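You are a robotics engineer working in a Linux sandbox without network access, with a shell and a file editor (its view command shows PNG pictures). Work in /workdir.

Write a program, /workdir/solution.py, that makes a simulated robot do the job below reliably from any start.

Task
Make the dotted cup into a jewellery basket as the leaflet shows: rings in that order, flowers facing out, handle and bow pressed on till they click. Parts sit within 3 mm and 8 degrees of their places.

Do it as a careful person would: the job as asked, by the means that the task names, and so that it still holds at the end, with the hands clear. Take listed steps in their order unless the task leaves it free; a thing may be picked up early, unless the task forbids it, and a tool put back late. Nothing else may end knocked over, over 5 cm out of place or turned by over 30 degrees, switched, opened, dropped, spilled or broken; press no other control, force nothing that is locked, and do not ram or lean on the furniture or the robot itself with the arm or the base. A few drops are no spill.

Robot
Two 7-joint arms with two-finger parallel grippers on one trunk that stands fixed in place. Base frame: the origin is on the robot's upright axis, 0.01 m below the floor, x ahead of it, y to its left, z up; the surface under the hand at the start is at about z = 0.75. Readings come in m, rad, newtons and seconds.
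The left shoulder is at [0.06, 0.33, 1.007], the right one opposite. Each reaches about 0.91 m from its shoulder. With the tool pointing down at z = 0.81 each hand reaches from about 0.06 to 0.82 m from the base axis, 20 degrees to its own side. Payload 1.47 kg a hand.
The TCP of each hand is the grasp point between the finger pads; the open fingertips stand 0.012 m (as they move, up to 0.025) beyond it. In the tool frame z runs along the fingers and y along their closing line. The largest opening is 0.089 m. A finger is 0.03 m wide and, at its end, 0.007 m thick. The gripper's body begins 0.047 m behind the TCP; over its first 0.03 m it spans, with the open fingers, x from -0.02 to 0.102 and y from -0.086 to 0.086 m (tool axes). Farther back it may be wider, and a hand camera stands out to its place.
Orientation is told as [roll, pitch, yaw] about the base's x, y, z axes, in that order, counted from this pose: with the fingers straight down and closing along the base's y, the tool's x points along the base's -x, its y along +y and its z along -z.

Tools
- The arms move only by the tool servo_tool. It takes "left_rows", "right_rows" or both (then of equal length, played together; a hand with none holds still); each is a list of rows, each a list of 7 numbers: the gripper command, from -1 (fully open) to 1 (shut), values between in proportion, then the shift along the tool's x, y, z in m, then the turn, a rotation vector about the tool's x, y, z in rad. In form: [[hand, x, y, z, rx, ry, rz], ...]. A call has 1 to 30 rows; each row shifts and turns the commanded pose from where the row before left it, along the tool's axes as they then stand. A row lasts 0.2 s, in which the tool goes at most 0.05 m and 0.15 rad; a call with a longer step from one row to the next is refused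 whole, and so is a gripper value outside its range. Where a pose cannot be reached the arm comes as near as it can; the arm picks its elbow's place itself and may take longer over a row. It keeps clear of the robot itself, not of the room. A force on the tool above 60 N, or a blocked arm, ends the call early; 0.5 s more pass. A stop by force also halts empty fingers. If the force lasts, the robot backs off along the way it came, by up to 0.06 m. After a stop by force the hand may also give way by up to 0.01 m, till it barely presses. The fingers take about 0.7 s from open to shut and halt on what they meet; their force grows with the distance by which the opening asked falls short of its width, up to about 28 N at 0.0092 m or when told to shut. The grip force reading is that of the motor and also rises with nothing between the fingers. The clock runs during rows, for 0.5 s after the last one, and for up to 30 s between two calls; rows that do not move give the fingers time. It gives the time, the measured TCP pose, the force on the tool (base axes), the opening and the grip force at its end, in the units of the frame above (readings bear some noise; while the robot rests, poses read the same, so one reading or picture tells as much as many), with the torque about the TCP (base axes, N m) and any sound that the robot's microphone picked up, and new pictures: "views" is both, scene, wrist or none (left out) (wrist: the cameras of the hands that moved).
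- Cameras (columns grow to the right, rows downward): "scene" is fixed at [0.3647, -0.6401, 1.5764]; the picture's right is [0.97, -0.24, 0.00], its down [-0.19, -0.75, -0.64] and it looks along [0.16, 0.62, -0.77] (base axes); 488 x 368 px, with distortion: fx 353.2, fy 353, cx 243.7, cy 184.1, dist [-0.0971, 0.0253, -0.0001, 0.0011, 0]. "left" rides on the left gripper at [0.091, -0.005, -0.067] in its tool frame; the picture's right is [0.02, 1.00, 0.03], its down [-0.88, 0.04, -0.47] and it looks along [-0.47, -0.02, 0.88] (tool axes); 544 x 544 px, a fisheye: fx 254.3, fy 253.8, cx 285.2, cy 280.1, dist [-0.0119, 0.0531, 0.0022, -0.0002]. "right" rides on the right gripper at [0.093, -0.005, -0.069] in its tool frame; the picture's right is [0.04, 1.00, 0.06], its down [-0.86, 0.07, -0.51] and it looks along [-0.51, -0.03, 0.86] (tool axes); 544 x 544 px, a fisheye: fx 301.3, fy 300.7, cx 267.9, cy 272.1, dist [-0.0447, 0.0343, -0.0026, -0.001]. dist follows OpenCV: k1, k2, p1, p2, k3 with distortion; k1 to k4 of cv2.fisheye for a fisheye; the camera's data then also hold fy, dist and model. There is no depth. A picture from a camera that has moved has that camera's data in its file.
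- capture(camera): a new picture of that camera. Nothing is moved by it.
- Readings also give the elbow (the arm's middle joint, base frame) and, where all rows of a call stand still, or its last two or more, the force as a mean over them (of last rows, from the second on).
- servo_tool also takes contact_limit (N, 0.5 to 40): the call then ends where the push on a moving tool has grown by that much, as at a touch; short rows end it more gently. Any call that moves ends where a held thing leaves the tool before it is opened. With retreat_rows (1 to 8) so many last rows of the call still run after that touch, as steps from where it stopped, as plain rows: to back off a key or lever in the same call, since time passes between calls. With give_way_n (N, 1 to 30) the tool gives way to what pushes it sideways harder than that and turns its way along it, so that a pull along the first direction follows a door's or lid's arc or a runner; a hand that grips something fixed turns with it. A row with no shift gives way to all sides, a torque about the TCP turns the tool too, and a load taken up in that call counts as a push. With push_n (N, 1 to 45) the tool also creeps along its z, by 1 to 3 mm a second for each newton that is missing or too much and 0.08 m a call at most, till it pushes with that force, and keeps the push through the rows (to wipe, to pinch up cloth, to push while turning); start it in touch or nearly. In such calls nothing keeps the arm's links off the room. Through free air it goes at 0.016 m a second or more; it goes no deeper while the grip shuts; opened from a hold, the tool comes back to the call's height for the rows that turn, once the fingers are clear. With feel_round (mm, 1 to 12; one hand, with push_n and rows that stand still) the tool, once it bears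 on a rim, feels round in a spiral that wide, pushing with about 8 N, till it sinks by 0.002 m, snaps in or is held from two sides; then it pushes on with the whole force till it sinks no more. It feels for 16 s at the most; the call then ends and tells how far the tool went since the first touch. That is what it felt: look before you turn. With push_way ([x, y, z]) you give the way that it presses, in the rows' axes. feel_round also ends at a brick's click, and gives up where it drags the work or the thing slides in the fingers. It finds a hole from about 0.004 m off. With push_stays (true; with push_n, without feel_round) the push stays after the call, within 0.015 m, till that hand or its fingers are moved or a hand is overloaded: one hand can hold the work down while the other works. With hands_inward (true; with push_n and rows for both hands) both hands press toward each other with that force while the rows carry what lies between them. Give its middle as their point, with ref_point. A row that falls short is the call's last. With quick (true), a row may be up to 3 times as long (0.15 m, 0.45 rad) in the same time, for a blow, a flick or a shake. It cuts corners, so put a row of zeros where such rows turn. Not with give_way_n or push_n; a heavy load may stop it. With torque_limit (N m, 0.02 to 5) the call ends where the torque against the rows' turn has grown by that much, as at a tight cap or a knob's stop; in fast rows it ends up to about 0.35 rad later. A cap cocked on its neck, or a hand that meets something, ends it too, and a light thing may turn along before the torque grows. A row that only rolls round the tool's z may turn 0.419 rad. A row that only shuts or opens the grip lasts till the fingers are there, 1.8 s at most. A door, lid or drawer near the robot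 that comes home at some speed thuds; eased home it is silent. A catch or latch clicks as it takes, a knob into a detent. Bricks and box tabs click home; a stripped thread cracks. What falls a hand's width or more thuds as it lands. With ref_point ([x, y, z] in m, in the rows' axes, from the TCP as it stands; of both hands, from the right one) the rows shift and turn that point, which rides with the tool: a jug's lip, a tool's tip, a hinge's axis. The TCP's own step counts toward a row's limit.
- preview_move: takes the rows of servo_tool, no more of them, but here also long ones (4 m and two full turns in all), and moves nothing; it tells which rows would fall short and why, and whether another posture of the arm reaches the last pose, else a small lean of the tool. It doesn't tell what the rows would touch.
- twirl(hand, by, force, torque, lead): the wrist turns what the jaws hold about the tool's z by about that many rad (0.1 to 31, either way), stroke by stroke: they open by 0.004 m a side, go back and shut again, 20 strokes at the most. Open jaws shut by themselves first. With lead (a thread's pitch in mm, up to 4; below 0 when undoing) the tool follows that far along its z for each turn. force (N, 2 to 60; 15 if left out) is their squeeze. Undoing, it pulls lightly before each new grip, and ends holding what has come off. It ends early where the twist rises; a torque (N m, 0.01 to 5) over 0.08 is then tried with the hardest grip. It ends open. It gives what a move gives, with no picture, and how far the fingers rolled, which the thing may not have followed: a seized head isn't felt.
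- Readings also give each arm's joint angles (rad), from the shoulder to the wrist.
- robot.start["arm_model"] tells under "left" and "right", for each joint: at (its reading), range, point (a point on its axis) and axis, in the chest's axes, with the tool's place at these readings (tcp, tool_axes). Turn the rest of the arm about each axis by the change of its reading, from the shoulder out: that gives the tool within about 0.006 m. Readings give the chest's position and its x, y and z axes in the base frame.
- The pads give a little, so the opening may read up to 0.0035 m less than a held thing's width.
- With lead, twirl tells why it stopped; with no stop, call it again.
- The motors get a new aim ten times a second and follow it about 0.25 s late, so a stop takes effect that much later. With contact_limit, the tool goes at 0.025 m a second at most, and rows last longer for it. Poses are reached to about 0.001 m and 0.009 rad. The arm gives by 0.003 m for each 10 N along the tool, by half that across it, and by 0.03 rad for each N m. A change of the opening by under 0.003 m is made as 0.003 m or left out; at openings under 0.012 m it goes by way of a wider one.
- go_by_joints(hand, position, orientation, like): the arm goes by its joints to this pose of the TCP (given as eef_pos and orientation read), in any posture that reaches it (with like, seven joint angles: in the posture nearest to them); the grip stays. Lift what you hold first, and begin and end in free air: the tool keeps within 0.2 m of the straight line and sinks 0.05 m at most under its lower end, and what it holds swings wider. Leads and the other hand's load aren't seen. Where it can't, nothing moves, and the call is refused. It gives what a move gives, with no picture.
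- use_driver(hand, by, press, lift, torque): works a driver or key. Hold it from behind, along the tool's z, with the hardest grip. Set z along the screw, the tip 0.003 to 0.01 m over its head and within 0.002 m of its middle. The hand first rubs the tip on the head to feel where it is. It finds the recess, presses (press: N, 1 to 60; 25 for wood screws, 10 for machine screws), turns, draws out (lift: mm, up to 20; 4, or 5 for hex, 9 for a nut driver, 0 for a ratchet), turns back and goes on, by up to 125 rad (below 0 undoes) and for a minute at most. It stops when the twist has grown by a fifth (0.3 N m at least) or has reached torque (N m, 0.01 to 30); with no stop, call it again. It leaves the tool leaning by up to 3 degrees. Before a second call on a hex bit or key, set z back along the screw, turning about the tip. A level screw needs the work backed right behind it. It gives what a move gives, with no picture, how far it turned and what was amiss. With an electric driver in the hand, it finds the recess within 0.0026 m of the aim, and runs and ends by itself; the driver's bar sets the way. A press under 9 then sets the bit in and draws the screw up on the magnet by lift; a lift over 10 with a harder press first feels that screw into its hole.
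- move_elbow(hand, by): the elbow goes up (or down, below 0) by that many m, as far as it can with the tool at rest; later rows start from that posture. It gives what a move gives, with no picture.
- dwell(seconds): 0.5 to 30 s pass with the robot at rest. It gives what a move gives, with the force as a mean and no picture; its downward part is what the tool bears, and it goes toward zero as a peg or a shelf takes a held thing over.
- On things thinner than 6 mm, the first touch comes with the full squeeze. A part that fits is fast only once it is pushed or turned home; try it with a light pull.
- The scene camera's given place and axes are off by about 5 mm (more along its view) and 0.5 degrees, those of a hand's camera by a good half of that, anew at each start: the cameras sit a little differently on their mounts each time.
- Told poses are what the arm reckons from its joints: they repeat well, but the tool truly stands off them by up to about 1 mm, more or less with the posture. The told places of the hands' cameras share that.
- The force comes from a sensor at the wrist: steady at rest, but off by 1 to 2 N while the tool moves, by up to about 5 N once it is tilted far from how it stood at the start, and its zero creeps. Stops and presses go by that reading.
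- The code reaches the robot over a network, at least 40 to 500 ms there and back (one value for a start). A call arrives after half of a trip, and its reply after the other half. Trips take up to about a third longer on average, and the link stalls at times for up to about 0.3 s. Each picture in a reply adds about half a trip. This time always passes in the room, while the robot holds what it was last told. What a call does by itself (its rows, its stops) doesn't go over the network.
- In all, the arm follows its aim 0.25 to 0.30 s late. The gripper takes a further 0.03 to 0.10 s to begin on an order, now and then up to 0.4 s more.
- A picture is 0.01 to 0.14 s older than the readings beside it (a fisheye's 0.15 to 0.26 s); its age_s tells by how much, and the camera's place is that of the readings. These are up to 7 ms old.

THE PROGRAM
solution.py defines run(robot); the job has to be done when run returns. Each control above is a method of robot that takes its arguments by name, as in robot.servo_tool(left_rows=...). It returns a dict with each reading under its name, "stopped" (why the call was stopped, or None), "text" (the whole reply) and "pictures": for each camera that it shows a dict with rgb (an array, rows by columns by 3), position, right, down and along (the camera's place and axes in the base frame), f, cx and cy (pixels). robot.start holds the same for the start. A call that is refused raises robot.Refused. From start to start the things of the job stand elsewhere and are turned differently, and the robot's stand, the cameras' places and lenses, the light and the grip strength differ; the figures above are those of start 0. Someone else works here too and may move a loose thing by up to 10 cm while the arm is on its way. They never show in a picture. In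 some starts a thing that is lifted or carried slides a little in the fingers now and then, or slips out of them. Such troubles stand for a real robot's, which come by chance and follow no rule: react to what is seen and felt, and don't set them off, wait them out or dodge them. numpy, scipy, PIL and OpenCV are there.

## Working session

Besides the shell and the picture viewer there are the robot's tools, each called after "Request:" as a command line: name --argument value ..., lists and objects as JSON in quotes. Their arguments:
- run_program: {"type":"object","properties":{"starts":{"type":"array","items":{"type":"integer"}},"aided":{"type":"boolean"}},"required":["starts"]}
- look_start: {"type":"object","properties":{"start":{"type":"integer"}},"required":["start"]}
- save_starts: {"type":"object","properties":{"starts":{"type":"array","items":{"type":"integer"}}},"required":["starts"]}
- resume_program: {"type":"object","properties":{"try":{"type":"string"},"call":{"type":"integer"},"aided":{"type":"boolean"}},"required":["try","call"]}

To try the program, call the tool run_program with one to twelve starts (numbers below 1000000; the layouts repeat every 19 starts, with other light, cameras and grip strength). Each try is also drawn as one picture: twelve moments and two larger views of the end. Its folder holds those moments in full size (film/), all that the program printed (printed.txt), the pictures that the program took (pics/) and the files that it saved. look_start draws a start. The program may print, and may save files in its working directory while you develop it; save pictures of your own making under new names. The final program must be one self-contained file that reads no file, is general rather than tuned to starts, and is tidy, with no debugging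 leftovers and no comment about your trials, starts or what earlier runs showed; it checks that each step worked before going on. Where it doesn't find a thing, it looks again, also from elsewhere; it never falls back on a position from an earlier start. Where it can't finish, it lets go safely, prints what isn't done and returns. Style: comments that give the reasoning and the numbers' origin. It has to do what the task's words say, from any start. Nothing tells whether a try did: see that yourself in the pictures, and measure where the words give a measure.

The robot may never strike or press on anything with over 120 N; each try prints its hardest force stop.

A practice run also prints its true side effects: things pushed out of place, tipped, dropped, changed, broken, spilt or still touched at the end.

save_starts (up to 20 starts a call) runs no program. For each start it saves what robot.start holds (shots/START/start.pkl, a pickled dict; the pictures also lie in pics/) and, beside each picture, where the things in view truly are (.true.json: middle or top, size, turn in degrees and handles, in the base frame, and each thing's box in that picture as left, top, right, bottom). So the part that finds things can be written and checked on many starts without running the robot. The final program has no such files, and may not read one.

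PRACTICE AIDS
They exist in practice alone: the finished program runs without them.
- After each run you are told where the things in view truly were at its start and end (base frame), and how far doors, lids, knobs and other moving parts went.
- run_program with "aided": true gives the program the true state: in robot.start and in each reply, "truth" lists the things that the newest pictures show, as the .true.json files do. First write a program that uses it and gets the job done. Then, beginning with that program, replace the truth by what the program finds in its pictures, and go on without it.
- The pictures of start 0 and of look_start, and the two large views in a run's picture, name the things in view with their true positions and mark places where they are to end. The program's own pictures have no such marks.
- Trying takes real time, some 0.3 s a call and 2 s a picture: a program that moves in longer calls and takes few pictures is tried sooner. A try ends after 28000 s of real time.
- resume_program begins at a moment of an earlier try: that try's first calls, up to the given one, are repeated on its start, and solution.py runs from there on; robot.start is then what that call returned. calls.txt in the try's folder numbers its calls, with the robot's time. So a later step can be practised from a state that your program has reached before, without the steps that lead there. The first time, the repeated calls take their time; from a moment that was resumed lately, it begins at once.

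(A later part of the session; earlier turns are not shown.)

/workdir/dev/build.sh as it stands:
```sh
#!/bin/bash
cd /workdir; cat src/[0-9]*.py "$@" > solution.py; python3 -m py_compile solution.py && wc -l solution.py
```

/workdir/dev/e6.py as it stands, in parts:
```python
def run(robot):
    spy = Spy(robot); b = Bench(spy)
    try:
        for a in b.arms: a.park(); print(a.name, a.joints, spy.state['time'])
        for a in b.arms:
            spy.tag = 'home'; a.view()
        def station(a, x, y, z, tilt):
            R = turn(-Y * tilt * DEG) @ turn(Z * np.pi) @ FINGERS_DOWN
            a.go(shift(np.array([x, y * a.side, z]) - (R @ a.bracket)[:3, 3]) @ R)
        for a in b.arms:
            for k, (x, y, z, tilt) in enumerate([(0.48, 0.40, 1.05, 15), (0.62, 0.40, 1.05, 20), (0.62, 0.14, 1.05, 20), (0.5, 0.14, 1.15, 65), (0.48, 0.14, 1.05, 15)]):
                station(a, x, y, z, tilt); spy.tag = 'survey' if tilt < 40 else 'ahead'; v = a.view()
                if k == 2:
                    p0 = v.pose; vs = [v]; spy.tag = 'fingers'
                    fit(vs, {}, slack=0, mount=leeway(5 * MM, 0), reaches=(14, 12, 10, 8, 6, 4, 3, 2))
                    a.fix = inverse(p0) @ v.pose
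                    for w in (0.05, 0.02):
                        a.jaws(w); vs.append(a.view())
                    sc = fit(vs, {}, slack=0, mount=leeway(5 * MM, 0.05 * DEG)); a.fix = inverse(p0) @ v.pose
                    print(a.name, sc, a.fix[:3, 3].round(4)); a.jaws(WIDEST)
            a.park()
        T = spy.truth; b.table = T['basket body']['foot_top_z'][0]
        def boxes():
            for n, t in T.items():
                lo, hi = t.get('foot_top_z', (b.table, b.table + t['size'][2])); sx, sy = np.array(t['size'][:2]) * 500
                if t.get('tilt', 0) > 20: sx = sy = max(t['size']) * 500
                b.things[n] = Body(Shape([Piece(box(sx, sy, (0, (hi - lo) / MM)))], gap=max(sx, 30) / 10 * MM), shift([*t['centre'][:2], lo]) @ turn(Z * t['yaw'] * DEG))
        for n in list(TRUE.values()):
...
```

View /workdir/tmp/a.png

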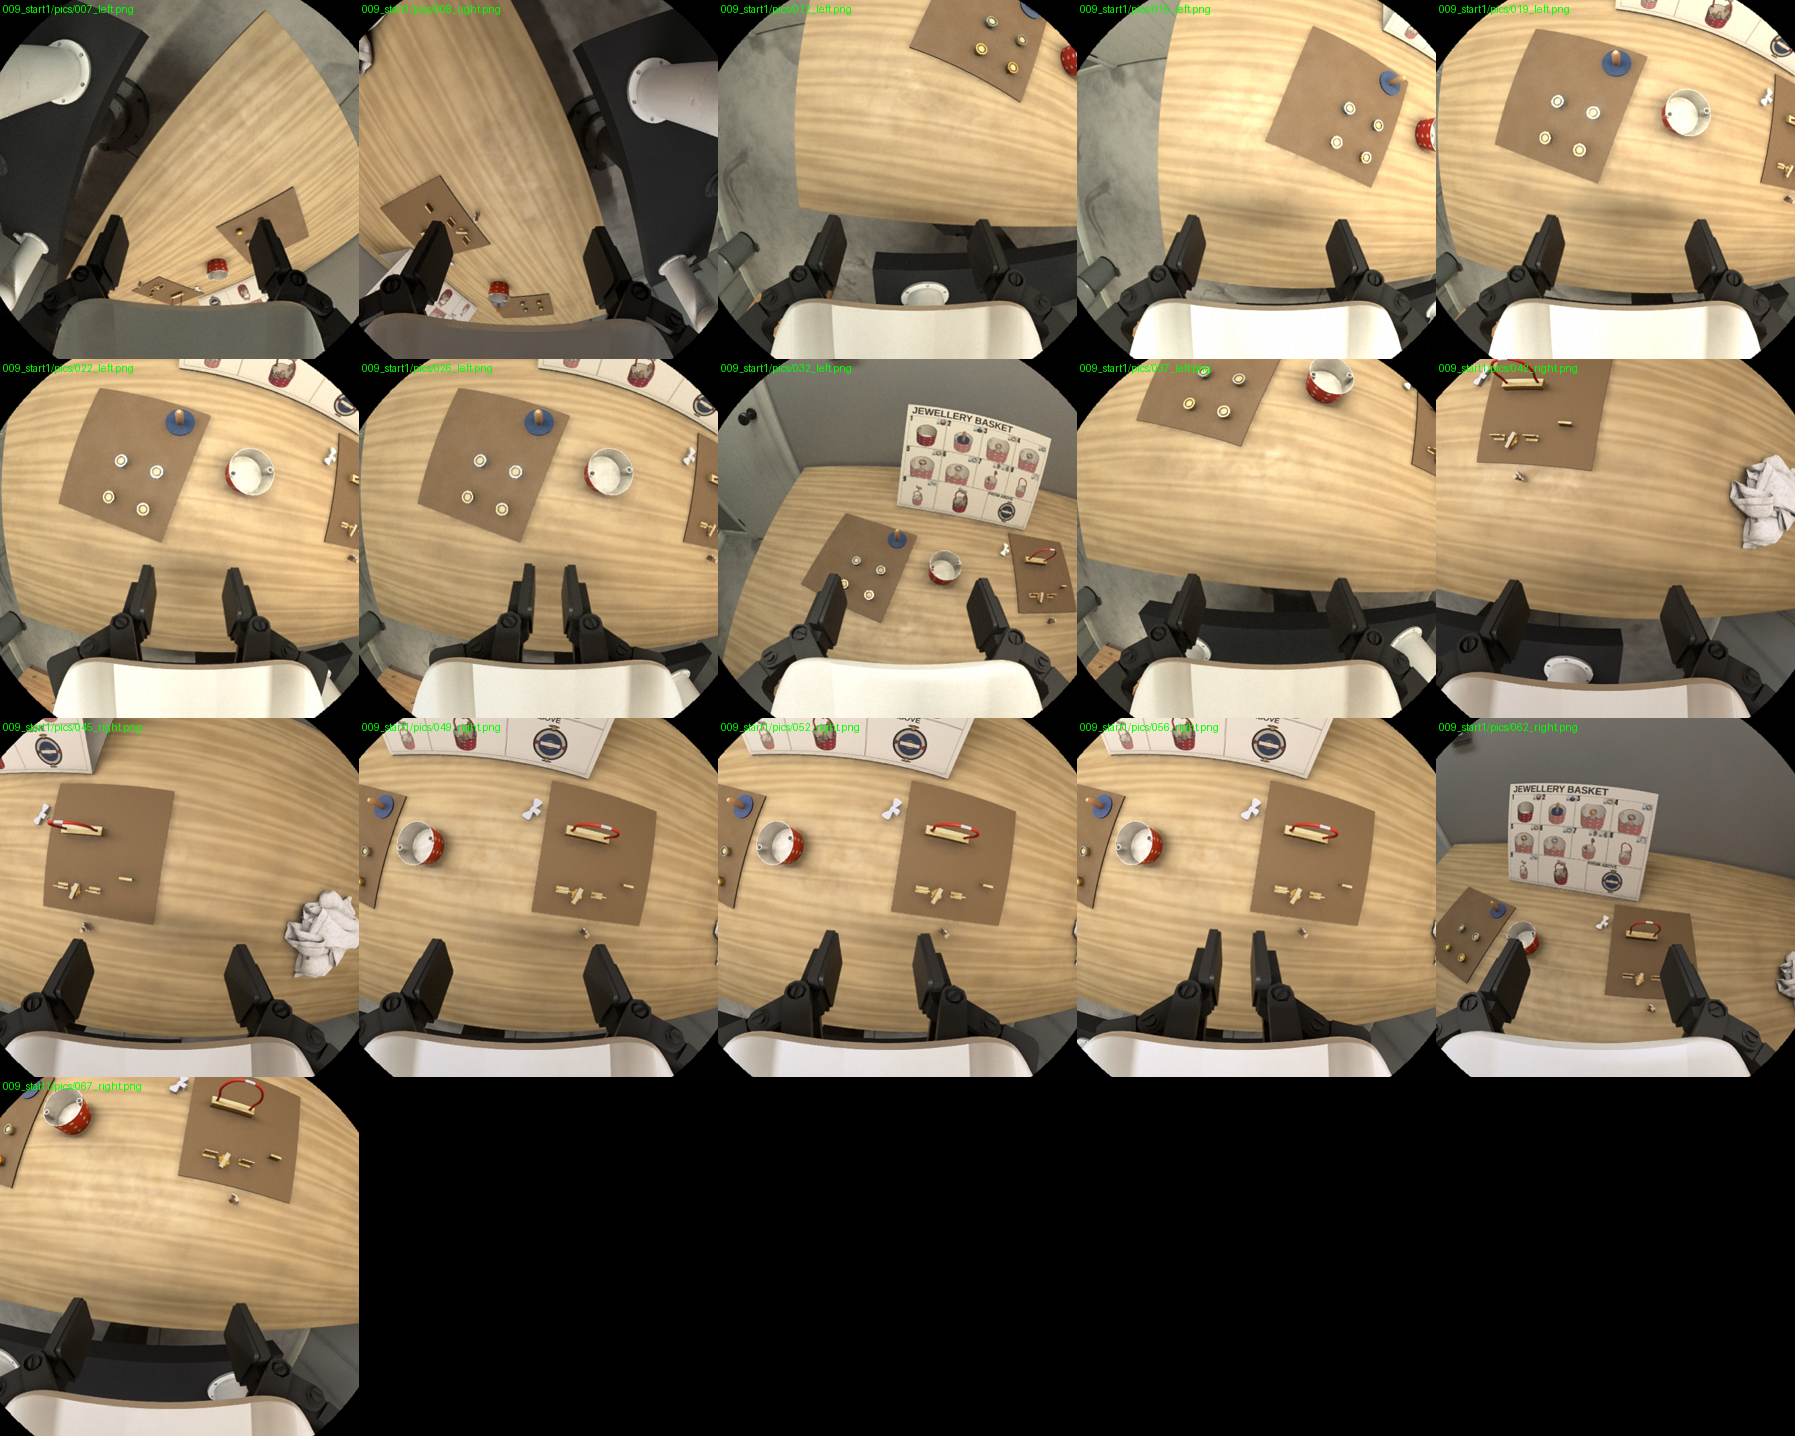

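```bash
cd /workdir && sed -i 's/\[(0.48, 0.40, 1.05, 15), (0.62, 0.40, 1.05, 20), (0.62, 0.14, 1.05, 20), (0.5, 0.14, 1.15, 65), (0.48, 0.14, 1.05, 15)\]/[(0.52, 0.37, 1.05, 32), (0.66, 0.35, 1.05, 28), (0.66, 0.12, 1.05, 25), (0.5, 0.12, 1.15, 65), (0.52, 0.14, 1.05, 32)]/' dev/e6.py;  dev/build.sh dev/spy.py dev/e6.py
```

```text
892 solution.py
```

Request:
run_program --starts '[0,1,2,3,4,5,6,7,8,9]' --aided true

```text
start 0: the program ran to its end; ended at 75 s after 59 calls; force stops 0; side effects: none; picture: runs/010_start0/film.png
truly, at the start (base frame, m): basket body middle [0.631, 0.037, 0.774], turned -88.0 degrees; ring post middle [0.707, 0.161, 0.777], turned -99.0 degrees; wide gold ring middle [0.557, 0.164, 0.765], turned -87.0 degrees; blue stone ring middle [0.624, 0.166, 0.765], turned 124.0 degrees; red stone ring middle [0.622, 0.233, 0.765], turned 159.0 degrees; wide silver ring middle [0.555, 0.231, 0.765], turned 175.0 degrees; white flower peg middle [0.475, -0.36, 0.76], turned -165.0 degrees; yellow flower peg middle [0.549, -0.177, 0.765], turned -41.0 degrees; arched handle middle [0.627, -0.286, 0.801], turned -97.0 degrees; white bow middle [0.72, -0.32, 0.76], turned 27.0 degrees; ring board middle [0.632, 0.233, 0.758], turned -89.0 degrees; trim board middle [0.596, -0.321, 0.762], turned -97.0 degrees
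truly, at the end (base frame, m): basket body middle [0.631, 0.037, 0.774], turned -88.0 degrees; ring post middle [0.707, 0.161, 0.777], turned -99.0 degrees; wide gold ring middle [0.557, 0.164, 0.765], turned -87.0 degrees; blue stone ring middle [0.624, 0.166, 0.765], turned 124.0 degrees; red stone ring middle [0.622, 0.233, 0.765], turned 159.0 degrees; wide silver ring middle [0.555, 0.231, 0.765], turned 175.0 degrees; white flower peg middle [0.475, -0.36, 0.76], turned -165.0 degrees; yellow flower peg middle [0.549, -0.177, 0.765], turned -41.0 degrees; arched handle middle [0.627, -0.286, 0.801], turned -97.0 degrees; white bow middle [0.72, -0.32, 0.76], turned 27.0 degrees; trim board middle [0.596, -0.321, 0.762], turned -97.0 degrees; ring board middle [0.632, 0.233, 0.758], turned -89.0 degrees
left [-0.14  -0.73   0.021  2.562  0.017  1.306  2.009] 6.9
right [-0.154 -0.728  0.035  2.562  0.023  1.306  2.011] 13.8
left [0.67389933] [-0.0002  0.001  -0.0005]
right [0.64007454] [ 0.0002 -0.0029 -0.0002]
Traceback (most recent call last):
  File "solution.py", line 873, in run
    boxes(); body = b.things[n]; a = b.left if body.middle[1] > 0 else b.right
    ~~~~~^^
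  File "solution.py", line 869, in boxes
    lo, hi = t.get('foot_top_z', (b.table, b.table + t['size'][2])); sx, sy = np.array(t['size'][:2]) * 500
                                                     ~^^^^^^^^
KeyError: 'size'
75.0 59 1.892787528

start 1: the program ran to its end; ended at 73 s after 59 calls; force stops 0; side effects: none; picture: runs/010_start1/film.png
truly, at the start (base frame, m): basket body middle [0.668, 0.041, 0.756], turned -78.0 degrees; ring post middle [0.757, 0.155, 0.759], turned -100.0 degrees; wide gold ring middle [0.624, 0.274, 0.747], turned -115.0 degrees; blue stone ring middle [0.686, 0.252, 0.747], turned -91.0 degrees; red stone ring middle [0.602, 0.211, 0.747], turned -42.0 degrees; wide silver ring middle [0.664, 0.189, 0.747], turned 151.0 degrees; white flower peg middle [0.519, -0.257, 0.747], turned 39.0 degrees; yellow flower peg middle [0.586, -0.236, 0.742], turned -117.0 degrees; arched handle middle [0.694, -0.249, 0.782], turned -96.0 degrees; white bow middle [0.734, -0.153, 0.737], turned 147.0 degrees; trim board middle [0.664, -0.284, 0.745], turned -96.0 degrees
truly, at the end (base frame, m): basket body middle [0.668, 0.041, 0.756], turned -78.0 degrees; ring post middle [0.757, 0.155, 0.759], turned -100.0 degrees; wide gold ring middle [0.624, 0.274, 0.747], turned -115.0 degrees; blue stone ring middle [0.686, 0.252, 0.747], turned -91.0 degrees; red stone ring middle [0.602, 0.211, 0.747], turned -42.0 degrees; wide silver ring middle [0.664, 0.189, 0.747], turned 151.0 degrees; white flower peg middle [0.519, -0.257, 0.747], turned 39.0 degrees; yellow flower peg middle [0.586, -0.236, 0.742], turned -117.0 degrees; arched handle middle [0.694, -0.249, 0.782], turned -96.0 degrees; white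 bow middle [0.734, -0.153, 0.737], turned 147.0 degrees; trim board middle [0.664, -0.284, 0.745], turned -96.0 degrees
left [-0.138 -0.728  0.023  2.56   0.014  1.309  2.019] 1.6
right [-0.126 -0.73   0.01   2.562  0.009  1.306  2.021] 9.2
left [0.69305642] [ 0.002   0.0014 -0.0026]
right [0.7001] [ 0.0024 -0.001  -0.0017]
Traceback (most recent call last):
  File "solution.py", line 873, in run
    boxes(); body = b.things[n]; a = b.left if body.middle[1] > 0 else b.right
    ~~~~~^^
  File "solution.py", line 869, in boxes
    lo, hi = t.get('foot_top_z', (b.table, b.table + t['size'][2])); sx, sy = np.array(t['size'][:2]) * 500
                                                     ~^^^^^^^^
KeyError: 'size'
73.0 59 1.852971449

start 2: the program ran to its end; ended at 125 s after 102 calls; force stops 0; side effects: none; picture: runs/010_start2/film.png
truly, at the start (base frame, m): basket body middle [0.689, -0.093, 0.758], turned -87.0 degrees; ring post middle [0.755, 0.164, 0.762], turned 15.0 degrees; wide gold ring middle [0.703, 0.149, 0.749], turned -80.0 degrees; blue stone ring middle [0.634, 0.157, 0.749], turned -80.0 degrees; red stone ring middle [0.695, 0.079, 0.749], turned 132.0 degrees; wide silver ring middle [0.625, 0.088, 0.749], turned 138.0 degrees; white flower peg middle [0.512, -0.332, 0.743], turned 125.0 degrees; yellow flower peg middle [0.599, -0.365, 0.743], turned -126.0 degrees; arched handle middle [0.664, -0.267, 0.786], turned -112.0 degrees; white bow middle [0.671, -0.338, 0.743], turned 166.0 degrees; ring board middle [0.713, 0.148, 0.742], turned -97.0 degrees; trim board middle [0.624, -0.293, 0.746], turned -112.0 degrees
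truly, at the end (base frame, m): basket body middle [0.689, -0.093, 0.758], turned -87.0 degrees; ring post middle [0.806, 0.212, 0.762], turned 12.0 degrees; wide gold ring middle [0.703, 0.149, 0.749], turned -80.0 degrees; blue stone ring middle [0.634, 0.157, 0.749], turned -80.0 degrees; red stone ring middle [0.695, 0.079, 0.749], turned 132.0 degrees; wide silver ring middle [0.625, 0.088, 0.749], turned 138.0 degrees; white flower peg middle [0.512, -0.332, 0.743], turned 125.0 degrees; yellow flower peg middle [0.599, -0.365, 0.743], turned -126.0 degrees; arched handle middle [0.664, -0.267, 0.786], turned -112.0 degrees; white bow middle [0.671, -0.338, 0.743], turned 166.0 degrees; ring board middle [0.713, 0.148, 0.742], turned -97.0 degrees; trim board middle [0.624, -0.293, 0.746], turned -112.0 degrees; jewellery basket leaflet middle [0.936, -0.121, 0.865], turned -99.0 degrees
left [-0.141 -0.73   0.023  2.56   0.016  1.307  2.016] 6.8
right [-0.134 -0.728  0.017  2.562  0.014  1.307  2.016] 14.0
left [0.69184503] [ 0.0026 -0.0017  0.0026]
right [0.70762437] [ 0.0036 -0.0007 -0.0043]
Traceback (most recent call last):
  File "solution.py", line 873, in run
    boxes(); body = b.things[n]; a = b.left if body.middle[1] > 0 else b.right
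    ~~~~~^^
  File "solution.py", line 869, in boxes
    lo, hi = t.get('foot_top_z', (b.table, b.table + t['size'][2])); sx, sy = np.array(t['size'][:2]) * 500
                                                     ~^^^^^^^^
KeyError: 'size'
124.8 102 3.48440883

start 3: the program ran to its end; ended at 129 s after 94 calls; force stops 0; side effects: none; picture: runs/010_start3/film.png
truly, at the start (base frame, m): basket body middle [0.717, -0.238, 0.761], turned -97.0 degrees; ring post middle [0.794, -0.046, 0.764], turned 109.0 degrees; wide gold ring middle [0.722, 0.056, 0.75], turned 70.0 degrees; blue stone ring middle [0.706, -0.016, 0.75], turned 86.0 degrees; red stone ring middle [0.65, 0.073, 0.75], turned 119.0 degrees; wide silver ring middle [0.633, 0.0, 0.75], turned 138.0 degrees; white flower peg middle [0.441, -0.481, 0.75], turned 130.0 degrees; yellow flower peg middle [0.606, -0.504, 0.745], turned 54.0 degrees; arched handle middle [0.631, -0.52, 0.79], turned -110.0 degrees; white bow middle [0.51, -0.561, 0.745], turned -99.0 degrees; trim board middle [0.588, -0.549, 0.748], turned -110.0 degrees; ring board middle [0.733, 0.054, 0.743], turned -103.0 degrees
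truly, at the end (base frame, m): basket body middle [0.717, -0.238, 0.761], turned -97.0 degrees; ring post middle [0.794, -0.046, 0.764], turned 109.0 degrees; wide gold ring middle [0.722, 0.056, 0.75], turned 70.0 degrees; blue stone ring middle [0.706, -0.016, 0.75], turned 86.0 degrees; red stone ring middle [0.65, 0.073, 0.75], turned 119.0 degrees; wide silver ring middle [0.633, 0.0, 0.75], turned 138.0 degrees; white flower peg middle [0.441, -0.481, 0.75], turned 130.0 degrees; yellow flower peg middle [0.606, -0.504, 0.745], turned 54.0 degrees; arched handle middle [0.631, -0.52, 0.79], turned -110.0 degrees; white bow middle [0.466, -0.601, 0.745], turned -90.0 degrees; trim board middle [0.588, -0.549, 0.748], turned -110.0 degrees; white t-shirt middle [0.369, -0.958, 0.761], its own corners (two of the hem, then the upper outer ends) [[0.426, -0.991, 0.735], [0.419, -0.899, 0.735], [0.396, -0.866, 0.734], [0.392, -1.049, 0.734]], the middle of its top edge [0.277, -0.914, 0.735], 20% lying open
left [-0.138 -0.724  0.019  2.559  0.016  1.306  2.012] 6.9
right [-0.134 -0.724  0.021  2.559  0.012  1.307  2.014] 9.7
left [0.65829825] [0.0019 0.0022 0.005 ]
right [0.67724832] [ 0.0003 -0.0003  0.0075]
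Traceback (most recent call last):
  File "solution.py", line 873, in run
    boxes(); body = b.things[n]; a = b.left if body.middle[1] > 0 else b.right
    ~~~~~^^
  File "solution.py", line 869, in boxes
    lo, hi = t.get('foot_top_z', (b.table, b.table + t['size'][2])); sx, sy = np.array(t['size'][:2]) * 500
                                                     ~^^^^^^^^
KeyError: 'size'
128.7 94 3.231558789

start 4: the program ran to its end; ended at 75 s after 59 calls; force stops 0; side effects: none; picture: runs/010_start4/film.png
truly, at the start (base frame, m): basket body middle [0.712, -0.04, 0.776], turned -84.0 degrees; ring post middle [0.688, 0.332, 0.78], turned -58.0 degrees; wide gold ring middle [0.629, 0.25, 0.766], turned -105.0 degrees; blue stone ring middle [0.7, 0.22, 0.766], turned 91.0 degrees; red stone ring middle [0.599, 0.18, 0.766], turned -51.0 degrees; wide silver ring middle [0.668, 0.15, 0.766], turned 160.0 degrees; white flower peg middle [0.427, -0.299, 0.76], turned 2.0 degrees; yellow flower peg middle [0.581, -0.403, 0.76], turned -62.0 degrees; arched handle middle [0.62, -0.263, 0.806], turned -109.0 degrees; white bow middle [0.572, -0.239, 0.76], turned 27.0 degrees; trim board middle [0.578, -0.294, 0.763], turned -109.0 degrees; ring board middle [0.708, 0.215, 0.758], turned -114.0 degrees
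truly, at the end (base frame, m): basket body middle [0.712, -0.04, 0.776], turned -84.0 degrees; ring post middle [0.688, 0.332, 0.78], turned -58.0 degrees; wide gold ring middle [0.629, 0.25, 0.766], turned -105.0 degrees; blue stone ring middle [0.7, 0.22, 0.766], turned 91.0 degrees; red stone ring middle [0.599, 0.18, 0.766], turned -51.0 degrees; wide silver ring middle [0.668, 0.15, 0.766], turned 160.0 degrees; white flower peg middle [0.427, -0.299, 0.76], turned 2.0 degrees; yellow flower peg middle [0.581, -0.403, 0.76], turned -62.0 degrees; arched handle middle [0.62, -0.263, 0.806], turned -109.0 degrees; white bow middle [0.572, -0.239, 0.76], turned 27.0 degrees; trim board middle [0.578, -0.294, 0.763], turned -109.0 degrees
left [-0.147 -0.728  0.028  2.56   0.021  1.309  2.011] 6.8
right [-0.148 -0.724  0.028  2.559  0.023  1.309  2.014] 13.7
left [0.68139673] [ 0.0006  0.0027 -0.0018]
right [0.67897595] [ 0.0018 -0.0019  0.0002]
Traceback (most recent call last):
  File "solution.py", line 873, in run
    boxes(); body = b.things[n]; a = b.left if body.middle[1] > 0 else b.right
    ~~~~~^^
  File "solution.py", line 869, in boxes
    lo, hi = t.get('foot_top_z', (b.table, b.table + t['size'][2])); sx, sy = np.array(t['size'][:2]) * 500
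                                                     ~^^^^^^^^
KeyError: 'size'
74.7 59 1.934780969

start 5: the program ran to its end; ended at 89 s after 58 calls; force stops 0; side effects: none; picture: runs/010_start5/film.png
truly, at the start (base frame, m): basket body middle [0.685, 0.124, 0.757], turned -96.0 degrees; ring post middle [0.812, 0.378, 0.76], turned 45.0 degrees; wide gold ring middle [0.692, 0.336, 0.747], turned 91.0 degrees; blue stone ring middle [0.627, 0.262, 0.747], turned 107.0 degrees; red stone ring middle [0.697, 0.267, 0.747], turned -19.0 degrees; wide silver ring middle [0.622, 0.331, 0.747], turned 176.0 degrees; white flower peg middle [0.513, -0.19, 0.747], turned 16.0 degrees; yellow flower peg middle [0.81, -0.132, 0.742], turned 49.0 degrees; arched handle middle [0.703, -0.161, 0.784], turned -103.0 degrees; white bow middle [0.627, -0.292, 0.742], turned 165.0 degrees
truly, at the end (base frame, m): basket body middle [0.685, 0.124, 0.757], turned -96.0 degrees; ring post middle [0.812, 0.378, 0.76], turned 45.0 degrees; wide gold ring middle [0.692, 0.336, 0.747], turned 91.0 degrees; blue stone ring middle [0.627, 0.262, 0.747], turned 107.0 degrees; red stone ring middle [0.697, 0.267, 0.747], turned -19.0 degrees; wide silver ring middle [0.622, 0.331, 0.747], turned 176.0 degrees; white flower peg middle [0.513, -0.19, 0.747], turned 16.0 degrees; yellow flower peg middle [0.81, -0.132, 0.742], turned 49.0 degrees; arched handle middle [0.703, -0.161, 0.784], turned -103.0 degrees; white bow middle [0.627, -0.292, 0.742], turned 165.0 degrees
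left [-0.141 -0.721  0.021  2.557  0.016  1.309  2.014] 2.3
right [-0.143 -0.728  0.026  2.56   0.017  1.307  2.012] 9.6
left [0.68533247] [ 0.0015  0.0033 -0.0069]
right [0.69548848] [-0.0037  0.0006  0.0043]
Traceback (most recent call last):
  File "solution.py", line 873, in run
    boxes(); body = b.things[n]; a = b.left if body.middle[1] > 0 else b.right
    ~~~~~^^
  File "solution.py", line 869, in boxes
    lo, hi = t.get('foot_top_z', (b.table, b.table + t['size'][2])); sx, sy = np.array(t['size'][:2]) * 500
                                                     ~^^^^^^^^
KeyError: 'size'
88.5 58 1.85855672

start 6: the program ran to its end; ended at 67 s after 59 calls; force stops 0; side effects: none; picture: runs/010_start6/film.png
truly, at the start (base frame, m): basket body middle [0.713, 0.106, 0.765], turned -53.0 degrees; ring post middle [0.733, 0.307, 0.768], turned -95.0 degrees; wide gold ring middle [0.581, 0.347, 0.756], turned -70.0 degrees; blue stone ring middle [0.646, 0.361, 0.756], turned -50.0 degrees; red stone ring middle [0.66, 0.296, 0.756], turned 169.0 degrees; wide silver ring middle [0.595, 0.282, 0.756], turned -10.0 degrees; white flower peg middle [0.643, -0.296, 0.756], turned 138.0 degrees; yellow flower peg middle [0.707, -0.146, 0.751], turned 102.0 degrees; arched handle middle [0.786, -0.172, 0.791], turned -112.0 degrees; white bow middle [0.704, -0.255, 0.751], turned 82.0 degrees; trim board middle [0.747, -0.198, 0.754], turned -112.0 degrees
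truly, at the end (base frame, m): basket body middle [0.713, 0.106, 0.765], turned -53.0 degrees; ring post middle [0.733, 0.307, 0.768], turned -95.0 degrees; wide gold ring middle [0.581, 0.347, 0.756], turned -70.0 degrees; blue stone ring middle [0.646, 0.361, 0.756], turned -50.0 degrees; red stone ring middle [0.66, 0.296, 0.756], turned 169.0 degrees; wide silver ring middle [0.595, 0.282, 0.756], turned -10.0 degrees; white flower peg middle [0.643, -0.296, 0.756], turned 138.0 degrees; yellow flower peg middle [0.707, -0.146, 0.751], turned 102.0 degrees; arched handle middle [0.786, -0.172, 0.791], turned -112.0 degrees; white bow middle [0.704, -0.255, 0.751], turned 82.0 degrees; ring board middle [0.656, 0.363, 0.749], turned -78.0 degrees
left [-0.14  -0.726  0.026  2.56   0.014  1.309  2.016] 1.7
right [-0.113 -0.726  0.003  2.56   0.     1.309  2.03 ] 9.1
left [0.67529823] [-0.0007  0.0004  0.003 ]
right [0.70680177] [ 0.003  -0.0002  0.0027]
Traceback (most recent call last):
  File "solution.py", line 873, in run
    boxes(); body = b.things[n]; a = b.left if body.middle[1] > 0 else b.right
    ~~~~~^^
  File "solution.py", line 869, in boxes
    lo, hi = t.get('foot_top_z', (b.table, b.table + t['size'][2])); sx, sy = np.array(t['size'][:2]) * 500
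                                                     ~^^^^^^^^
KeyError: 'size'
66.8 59 1.87197071

start 7: the program ran to its end; ended at 70 s after 59 calls; force stops 0; side effects: none; picture: runs/010_start7/film.png
truly, at the start (base frame, m): basket body middle [0.711, 0.067, 0.759], turned -120.0 degrees; ring post middle [0.754, 0.362, 0.763], turned 77.0 degrees; wide gold ring middle [0.661, 0.311, 0.75], turned -81.0 degrees; blue stone ring middle [0.613, 0.228, 0.75], turned -47.0 degrees; red stone ring middle [0.678, 0.246, 0.75], turned 161.0 degrees; wide silver ring middle [0.596, 0.294, 0.75], turned 8.0 degrees; white flower peg middle [0.581, -0.299, 0.75], turned -47.0 degrees; yellow flower peg middle [0.701, -0.169, 0.745], turned -167.0 degrees; arched handle middle [0.747, -0.189, 0.786], turned -85.0 degrees; white bow middle [0.634, -0.139, 0.745], turned 138.0 degrees; ring board middle [0.67, 0.313, 0.743], turned -75.0 degrees
truly, at the end (base frame, m): basket body middle [0.711, 0.067, 0.759], turned -120.0 degrees; ring post middle [0.754, 0.362, 0.763], turned 77.0 degrees; wide gold ring middle [0.661, 0.311, 0.75], turned -81.0 degrees; blue stone ring middle [0.613, 0.228, 0.75], turned -47.0 degrees; red stone ring middle [0.678, 0.246, 0.75], turned 161.0 degrees; wide silver ring middle [0.596, 0.294, 0.75], turned 8.0 degrees; white flower peg middle [0.581, -0.299, 0.75], turned -47.0 degrees; yellow flower peg middle [0.701, -0.169, 0.745], turned -167.0 degrees; arched handle middle [0.747, -0.189, 0.786], turned -85.0 degrees; white bow middle [0.634, -0.139, 0.745], turned 138.0 degrees; ring board middle [0.67, 0.313, 0.743], turned -75.0 degrees
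left [-0.154 -0.728  0.033  2.562  0.023  1.307  2.009] 6.8
right [-0.141 -0.726  0.019  2.56   0.017  1.307  2.011] 13.5
left [0.68215943] [-0.0009 -0.0002  0.0017]
right [0.7052432] [ 0.0005 -0.0023  0.0039]
Traceback (most recent call last):
  File "solution.py", line 873, in run
    boxes(); body = b.things[n]; a = b.left if body.middle[1] > 0 else b.right
    ~~~~~^^
  File "solution.py", line 869, in boxes
    lo, hi = t.get('foot_top_z', (b.table, b.table + t['size'][2])); sx, sy = np.array(t['size'][:2]) * 500
                                                     ~^^^^^^^^
KeyError: 'size'
70.2 59 1.87918789

start 8: the program ran to its end; ended at 83 s after 60 calls; force stops 0; side effects: none; picture: runs/010_start8/film.png
truly, at the start (base frame, m): basket body middle [0.645, 0.005, 0.763], turned -104.0 degrees; ring post middle [0.546, 0.388, 0.767], turned -74.0 degrees; wide gold ring middle [0.529, 0.212, 0.754], turned 85.0 degrees; blue stone ring middle [0.531, 0.278, 0.754], turned 97.0 degrees; red stone ring middle [0.595, 0.211, 0.754], turned -57.0 degrees; wide silver ring middle [0.596, 0.277, 0.754], turned 175.0 degrees; white flower peg middle [0.519, -0.284, 0.745], turned 133.0 degrees; yellow flower peg middle [0.7, -0.169, 0.749], turned -26.0 degrees; arched handle middle [0.673, -0.206, 0.789], turned -67.0 degrees; white bow middle [0.633, -0.358, 0.749], turned -15.0 degrees; trim board middle [0.664, -0.251, 0.752], turned -67.0 degrees; ring board middle [0.606, 0.276, 0.748], turned -91.0 degrees
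truly, at the end (base frame, m): basket body middle [0.645, 0.005, 0.763], turned -104.0 degrees; ring post middle [0.546, 0.388, 0.767], turned -74.0 degrees; wide gold ring middle [0.529, 0.212, 0.754], turned 85.0 degrees; blue stone ring middle [0.531, 0.278, 0.754], turned 97.0 degrees; red stone ring middle [0.595, 0.211, 0.754], turned -57.0 degrees; wide silver ring middle [0.596, 0.277, 0.754], turned 175.0 degrees; white flower peg middle [0.519, -0.284, 0.745], turned 133.0 degrees; yellow flower peg middle [0.7, -0.169, 0.749], turned -26.0 degrees; arched handle middle [0.673, -0.206, 0.789], turned -67.0 degrees; white bow middle [0.633, -0.358, 0.749], turned -15.0 degrees; ring board middle [0.606, 0.276, 0.748], turned -91.0 degrees; trim board middle [0.664, -0.251, 0.752], turned -67.0 degrees
left [-0.143 -0.728  0.026  2.56   0.017  1.307  2.018] 7.0
right [-0.122 -0.728  0.007  2.562  0.007  1.306  2.023] 14.8
left [0.59424] [ 0.0012  0.0035 -0.0048]
right [0.70960132] [0.0048 0.001  0.0027]
Traceback (most recent call last):
  File "solution.py", line 873, in run
    boxes(); body = b.things[n]; a = b.left if body.middle[1] > 0 else b.right
    ~~~~~^^
  File "solution.py", line 869, in boxes
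    lo, hi = t.get('foot_top_z', (b.table, b.table + t['size'][2])); sx, sy = np.array(t['size'][:2]) * 500
                                                     ~^^^^^^^^
KeyError: 'size'
82.6 60 1.90397417

start 9: the program ran to its end; ended at 209 s after 136 calls; force stops 0; side effects: none; picture: runs/010_start9/film.png
truly, at the start (base frame, m): basket body middle [0.693, 0.028, 0.757], turned -65.0 degrees; ring post middle [0.703, 0.206, 0.76], turned 102.0 degrees; wide gold ring middle [0.544, 0.229, 0.748], turned -69.0 degrees; blue stone ring middle [0.609, 0.231, 0.748], turned 112.0 degrees; red stone ring middle [0.542, 0.294, 0.748], turned -54.0 degrees; wide silver ring middle [0.607, 0.296, 0.748], turned -23.0 degrees; white flower peg middle [0.522, -0.214, 0.743], turned -11.0 degrees; yellow flower peg middle [0.657, -0.227, 0.743], turned -71.0 degrees; arched handle middle [0.634, -0.168, 0.783], turned -73.0 degrees; white bow middle [0.661, -0.344, 0.738], turned -49.0 degrees; ring board middle [0.616, 0.297, 0.742], turned -88.0 degrees; trim board middle [0.62, -0.211, 0.746], turned -73.0 degrees
truly, at the end (base frame, m): basket body middle [0.693, 0.028, 0.757], turned -65.0 degrees; ring post middle [0.703, 0.206, 0.76], turned 102.0 degrees; blue stone ring middle [0.609, 0.231, 0.748], turned 112.0 degrees; white flower peg middle [0.522, -0.214, 0.743], turned -11.0 degrees; yellow flower peg middle [0.657, -0.227, 0.743], turned -71.0 degrees; arched handle middle [0.634, -0.168, 0.783], turned -73.0 degrees; white bow middle [0.661, -0.344, 0.738], turned -49.0 degrees; ring board middle [0.616, 0.297, 0.742], turned -88.0 degrees; trim board middle [0.62, -0.211, 0.746], turned -73.0 degrees
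left [-0.147 -0.731  0.03   2.564  0.021  1.306  2.014] 7.1
right [-0.141 -0.73   0.021  2.562  0.019  1.306  2.014] 14.3
left [0.71231777] [ 0.0017  0.0052 -0.0029]
right [0.64017816] [ 0.0004 -0.0015 -0.0034]
208.4 136 4.748631579
```

```bash
cd /workdir && python3 - <<'E'
s=open('dev/e6.py').read()
s=s.replace("            for n, t in T.items():\n","            for n, t in T.items():\n                if 'size' not in t: continue\n").replace("; print(a.name, a.joints, spy.state['time'])","").replace("print(a.name, sc, a.fix[:3, 3].round(4)); ","")
open('dev/e6.py','w').write(s)
E
dev/build.sh dev/spy.py dev/e6.py
```

```text
893 solution.py
```

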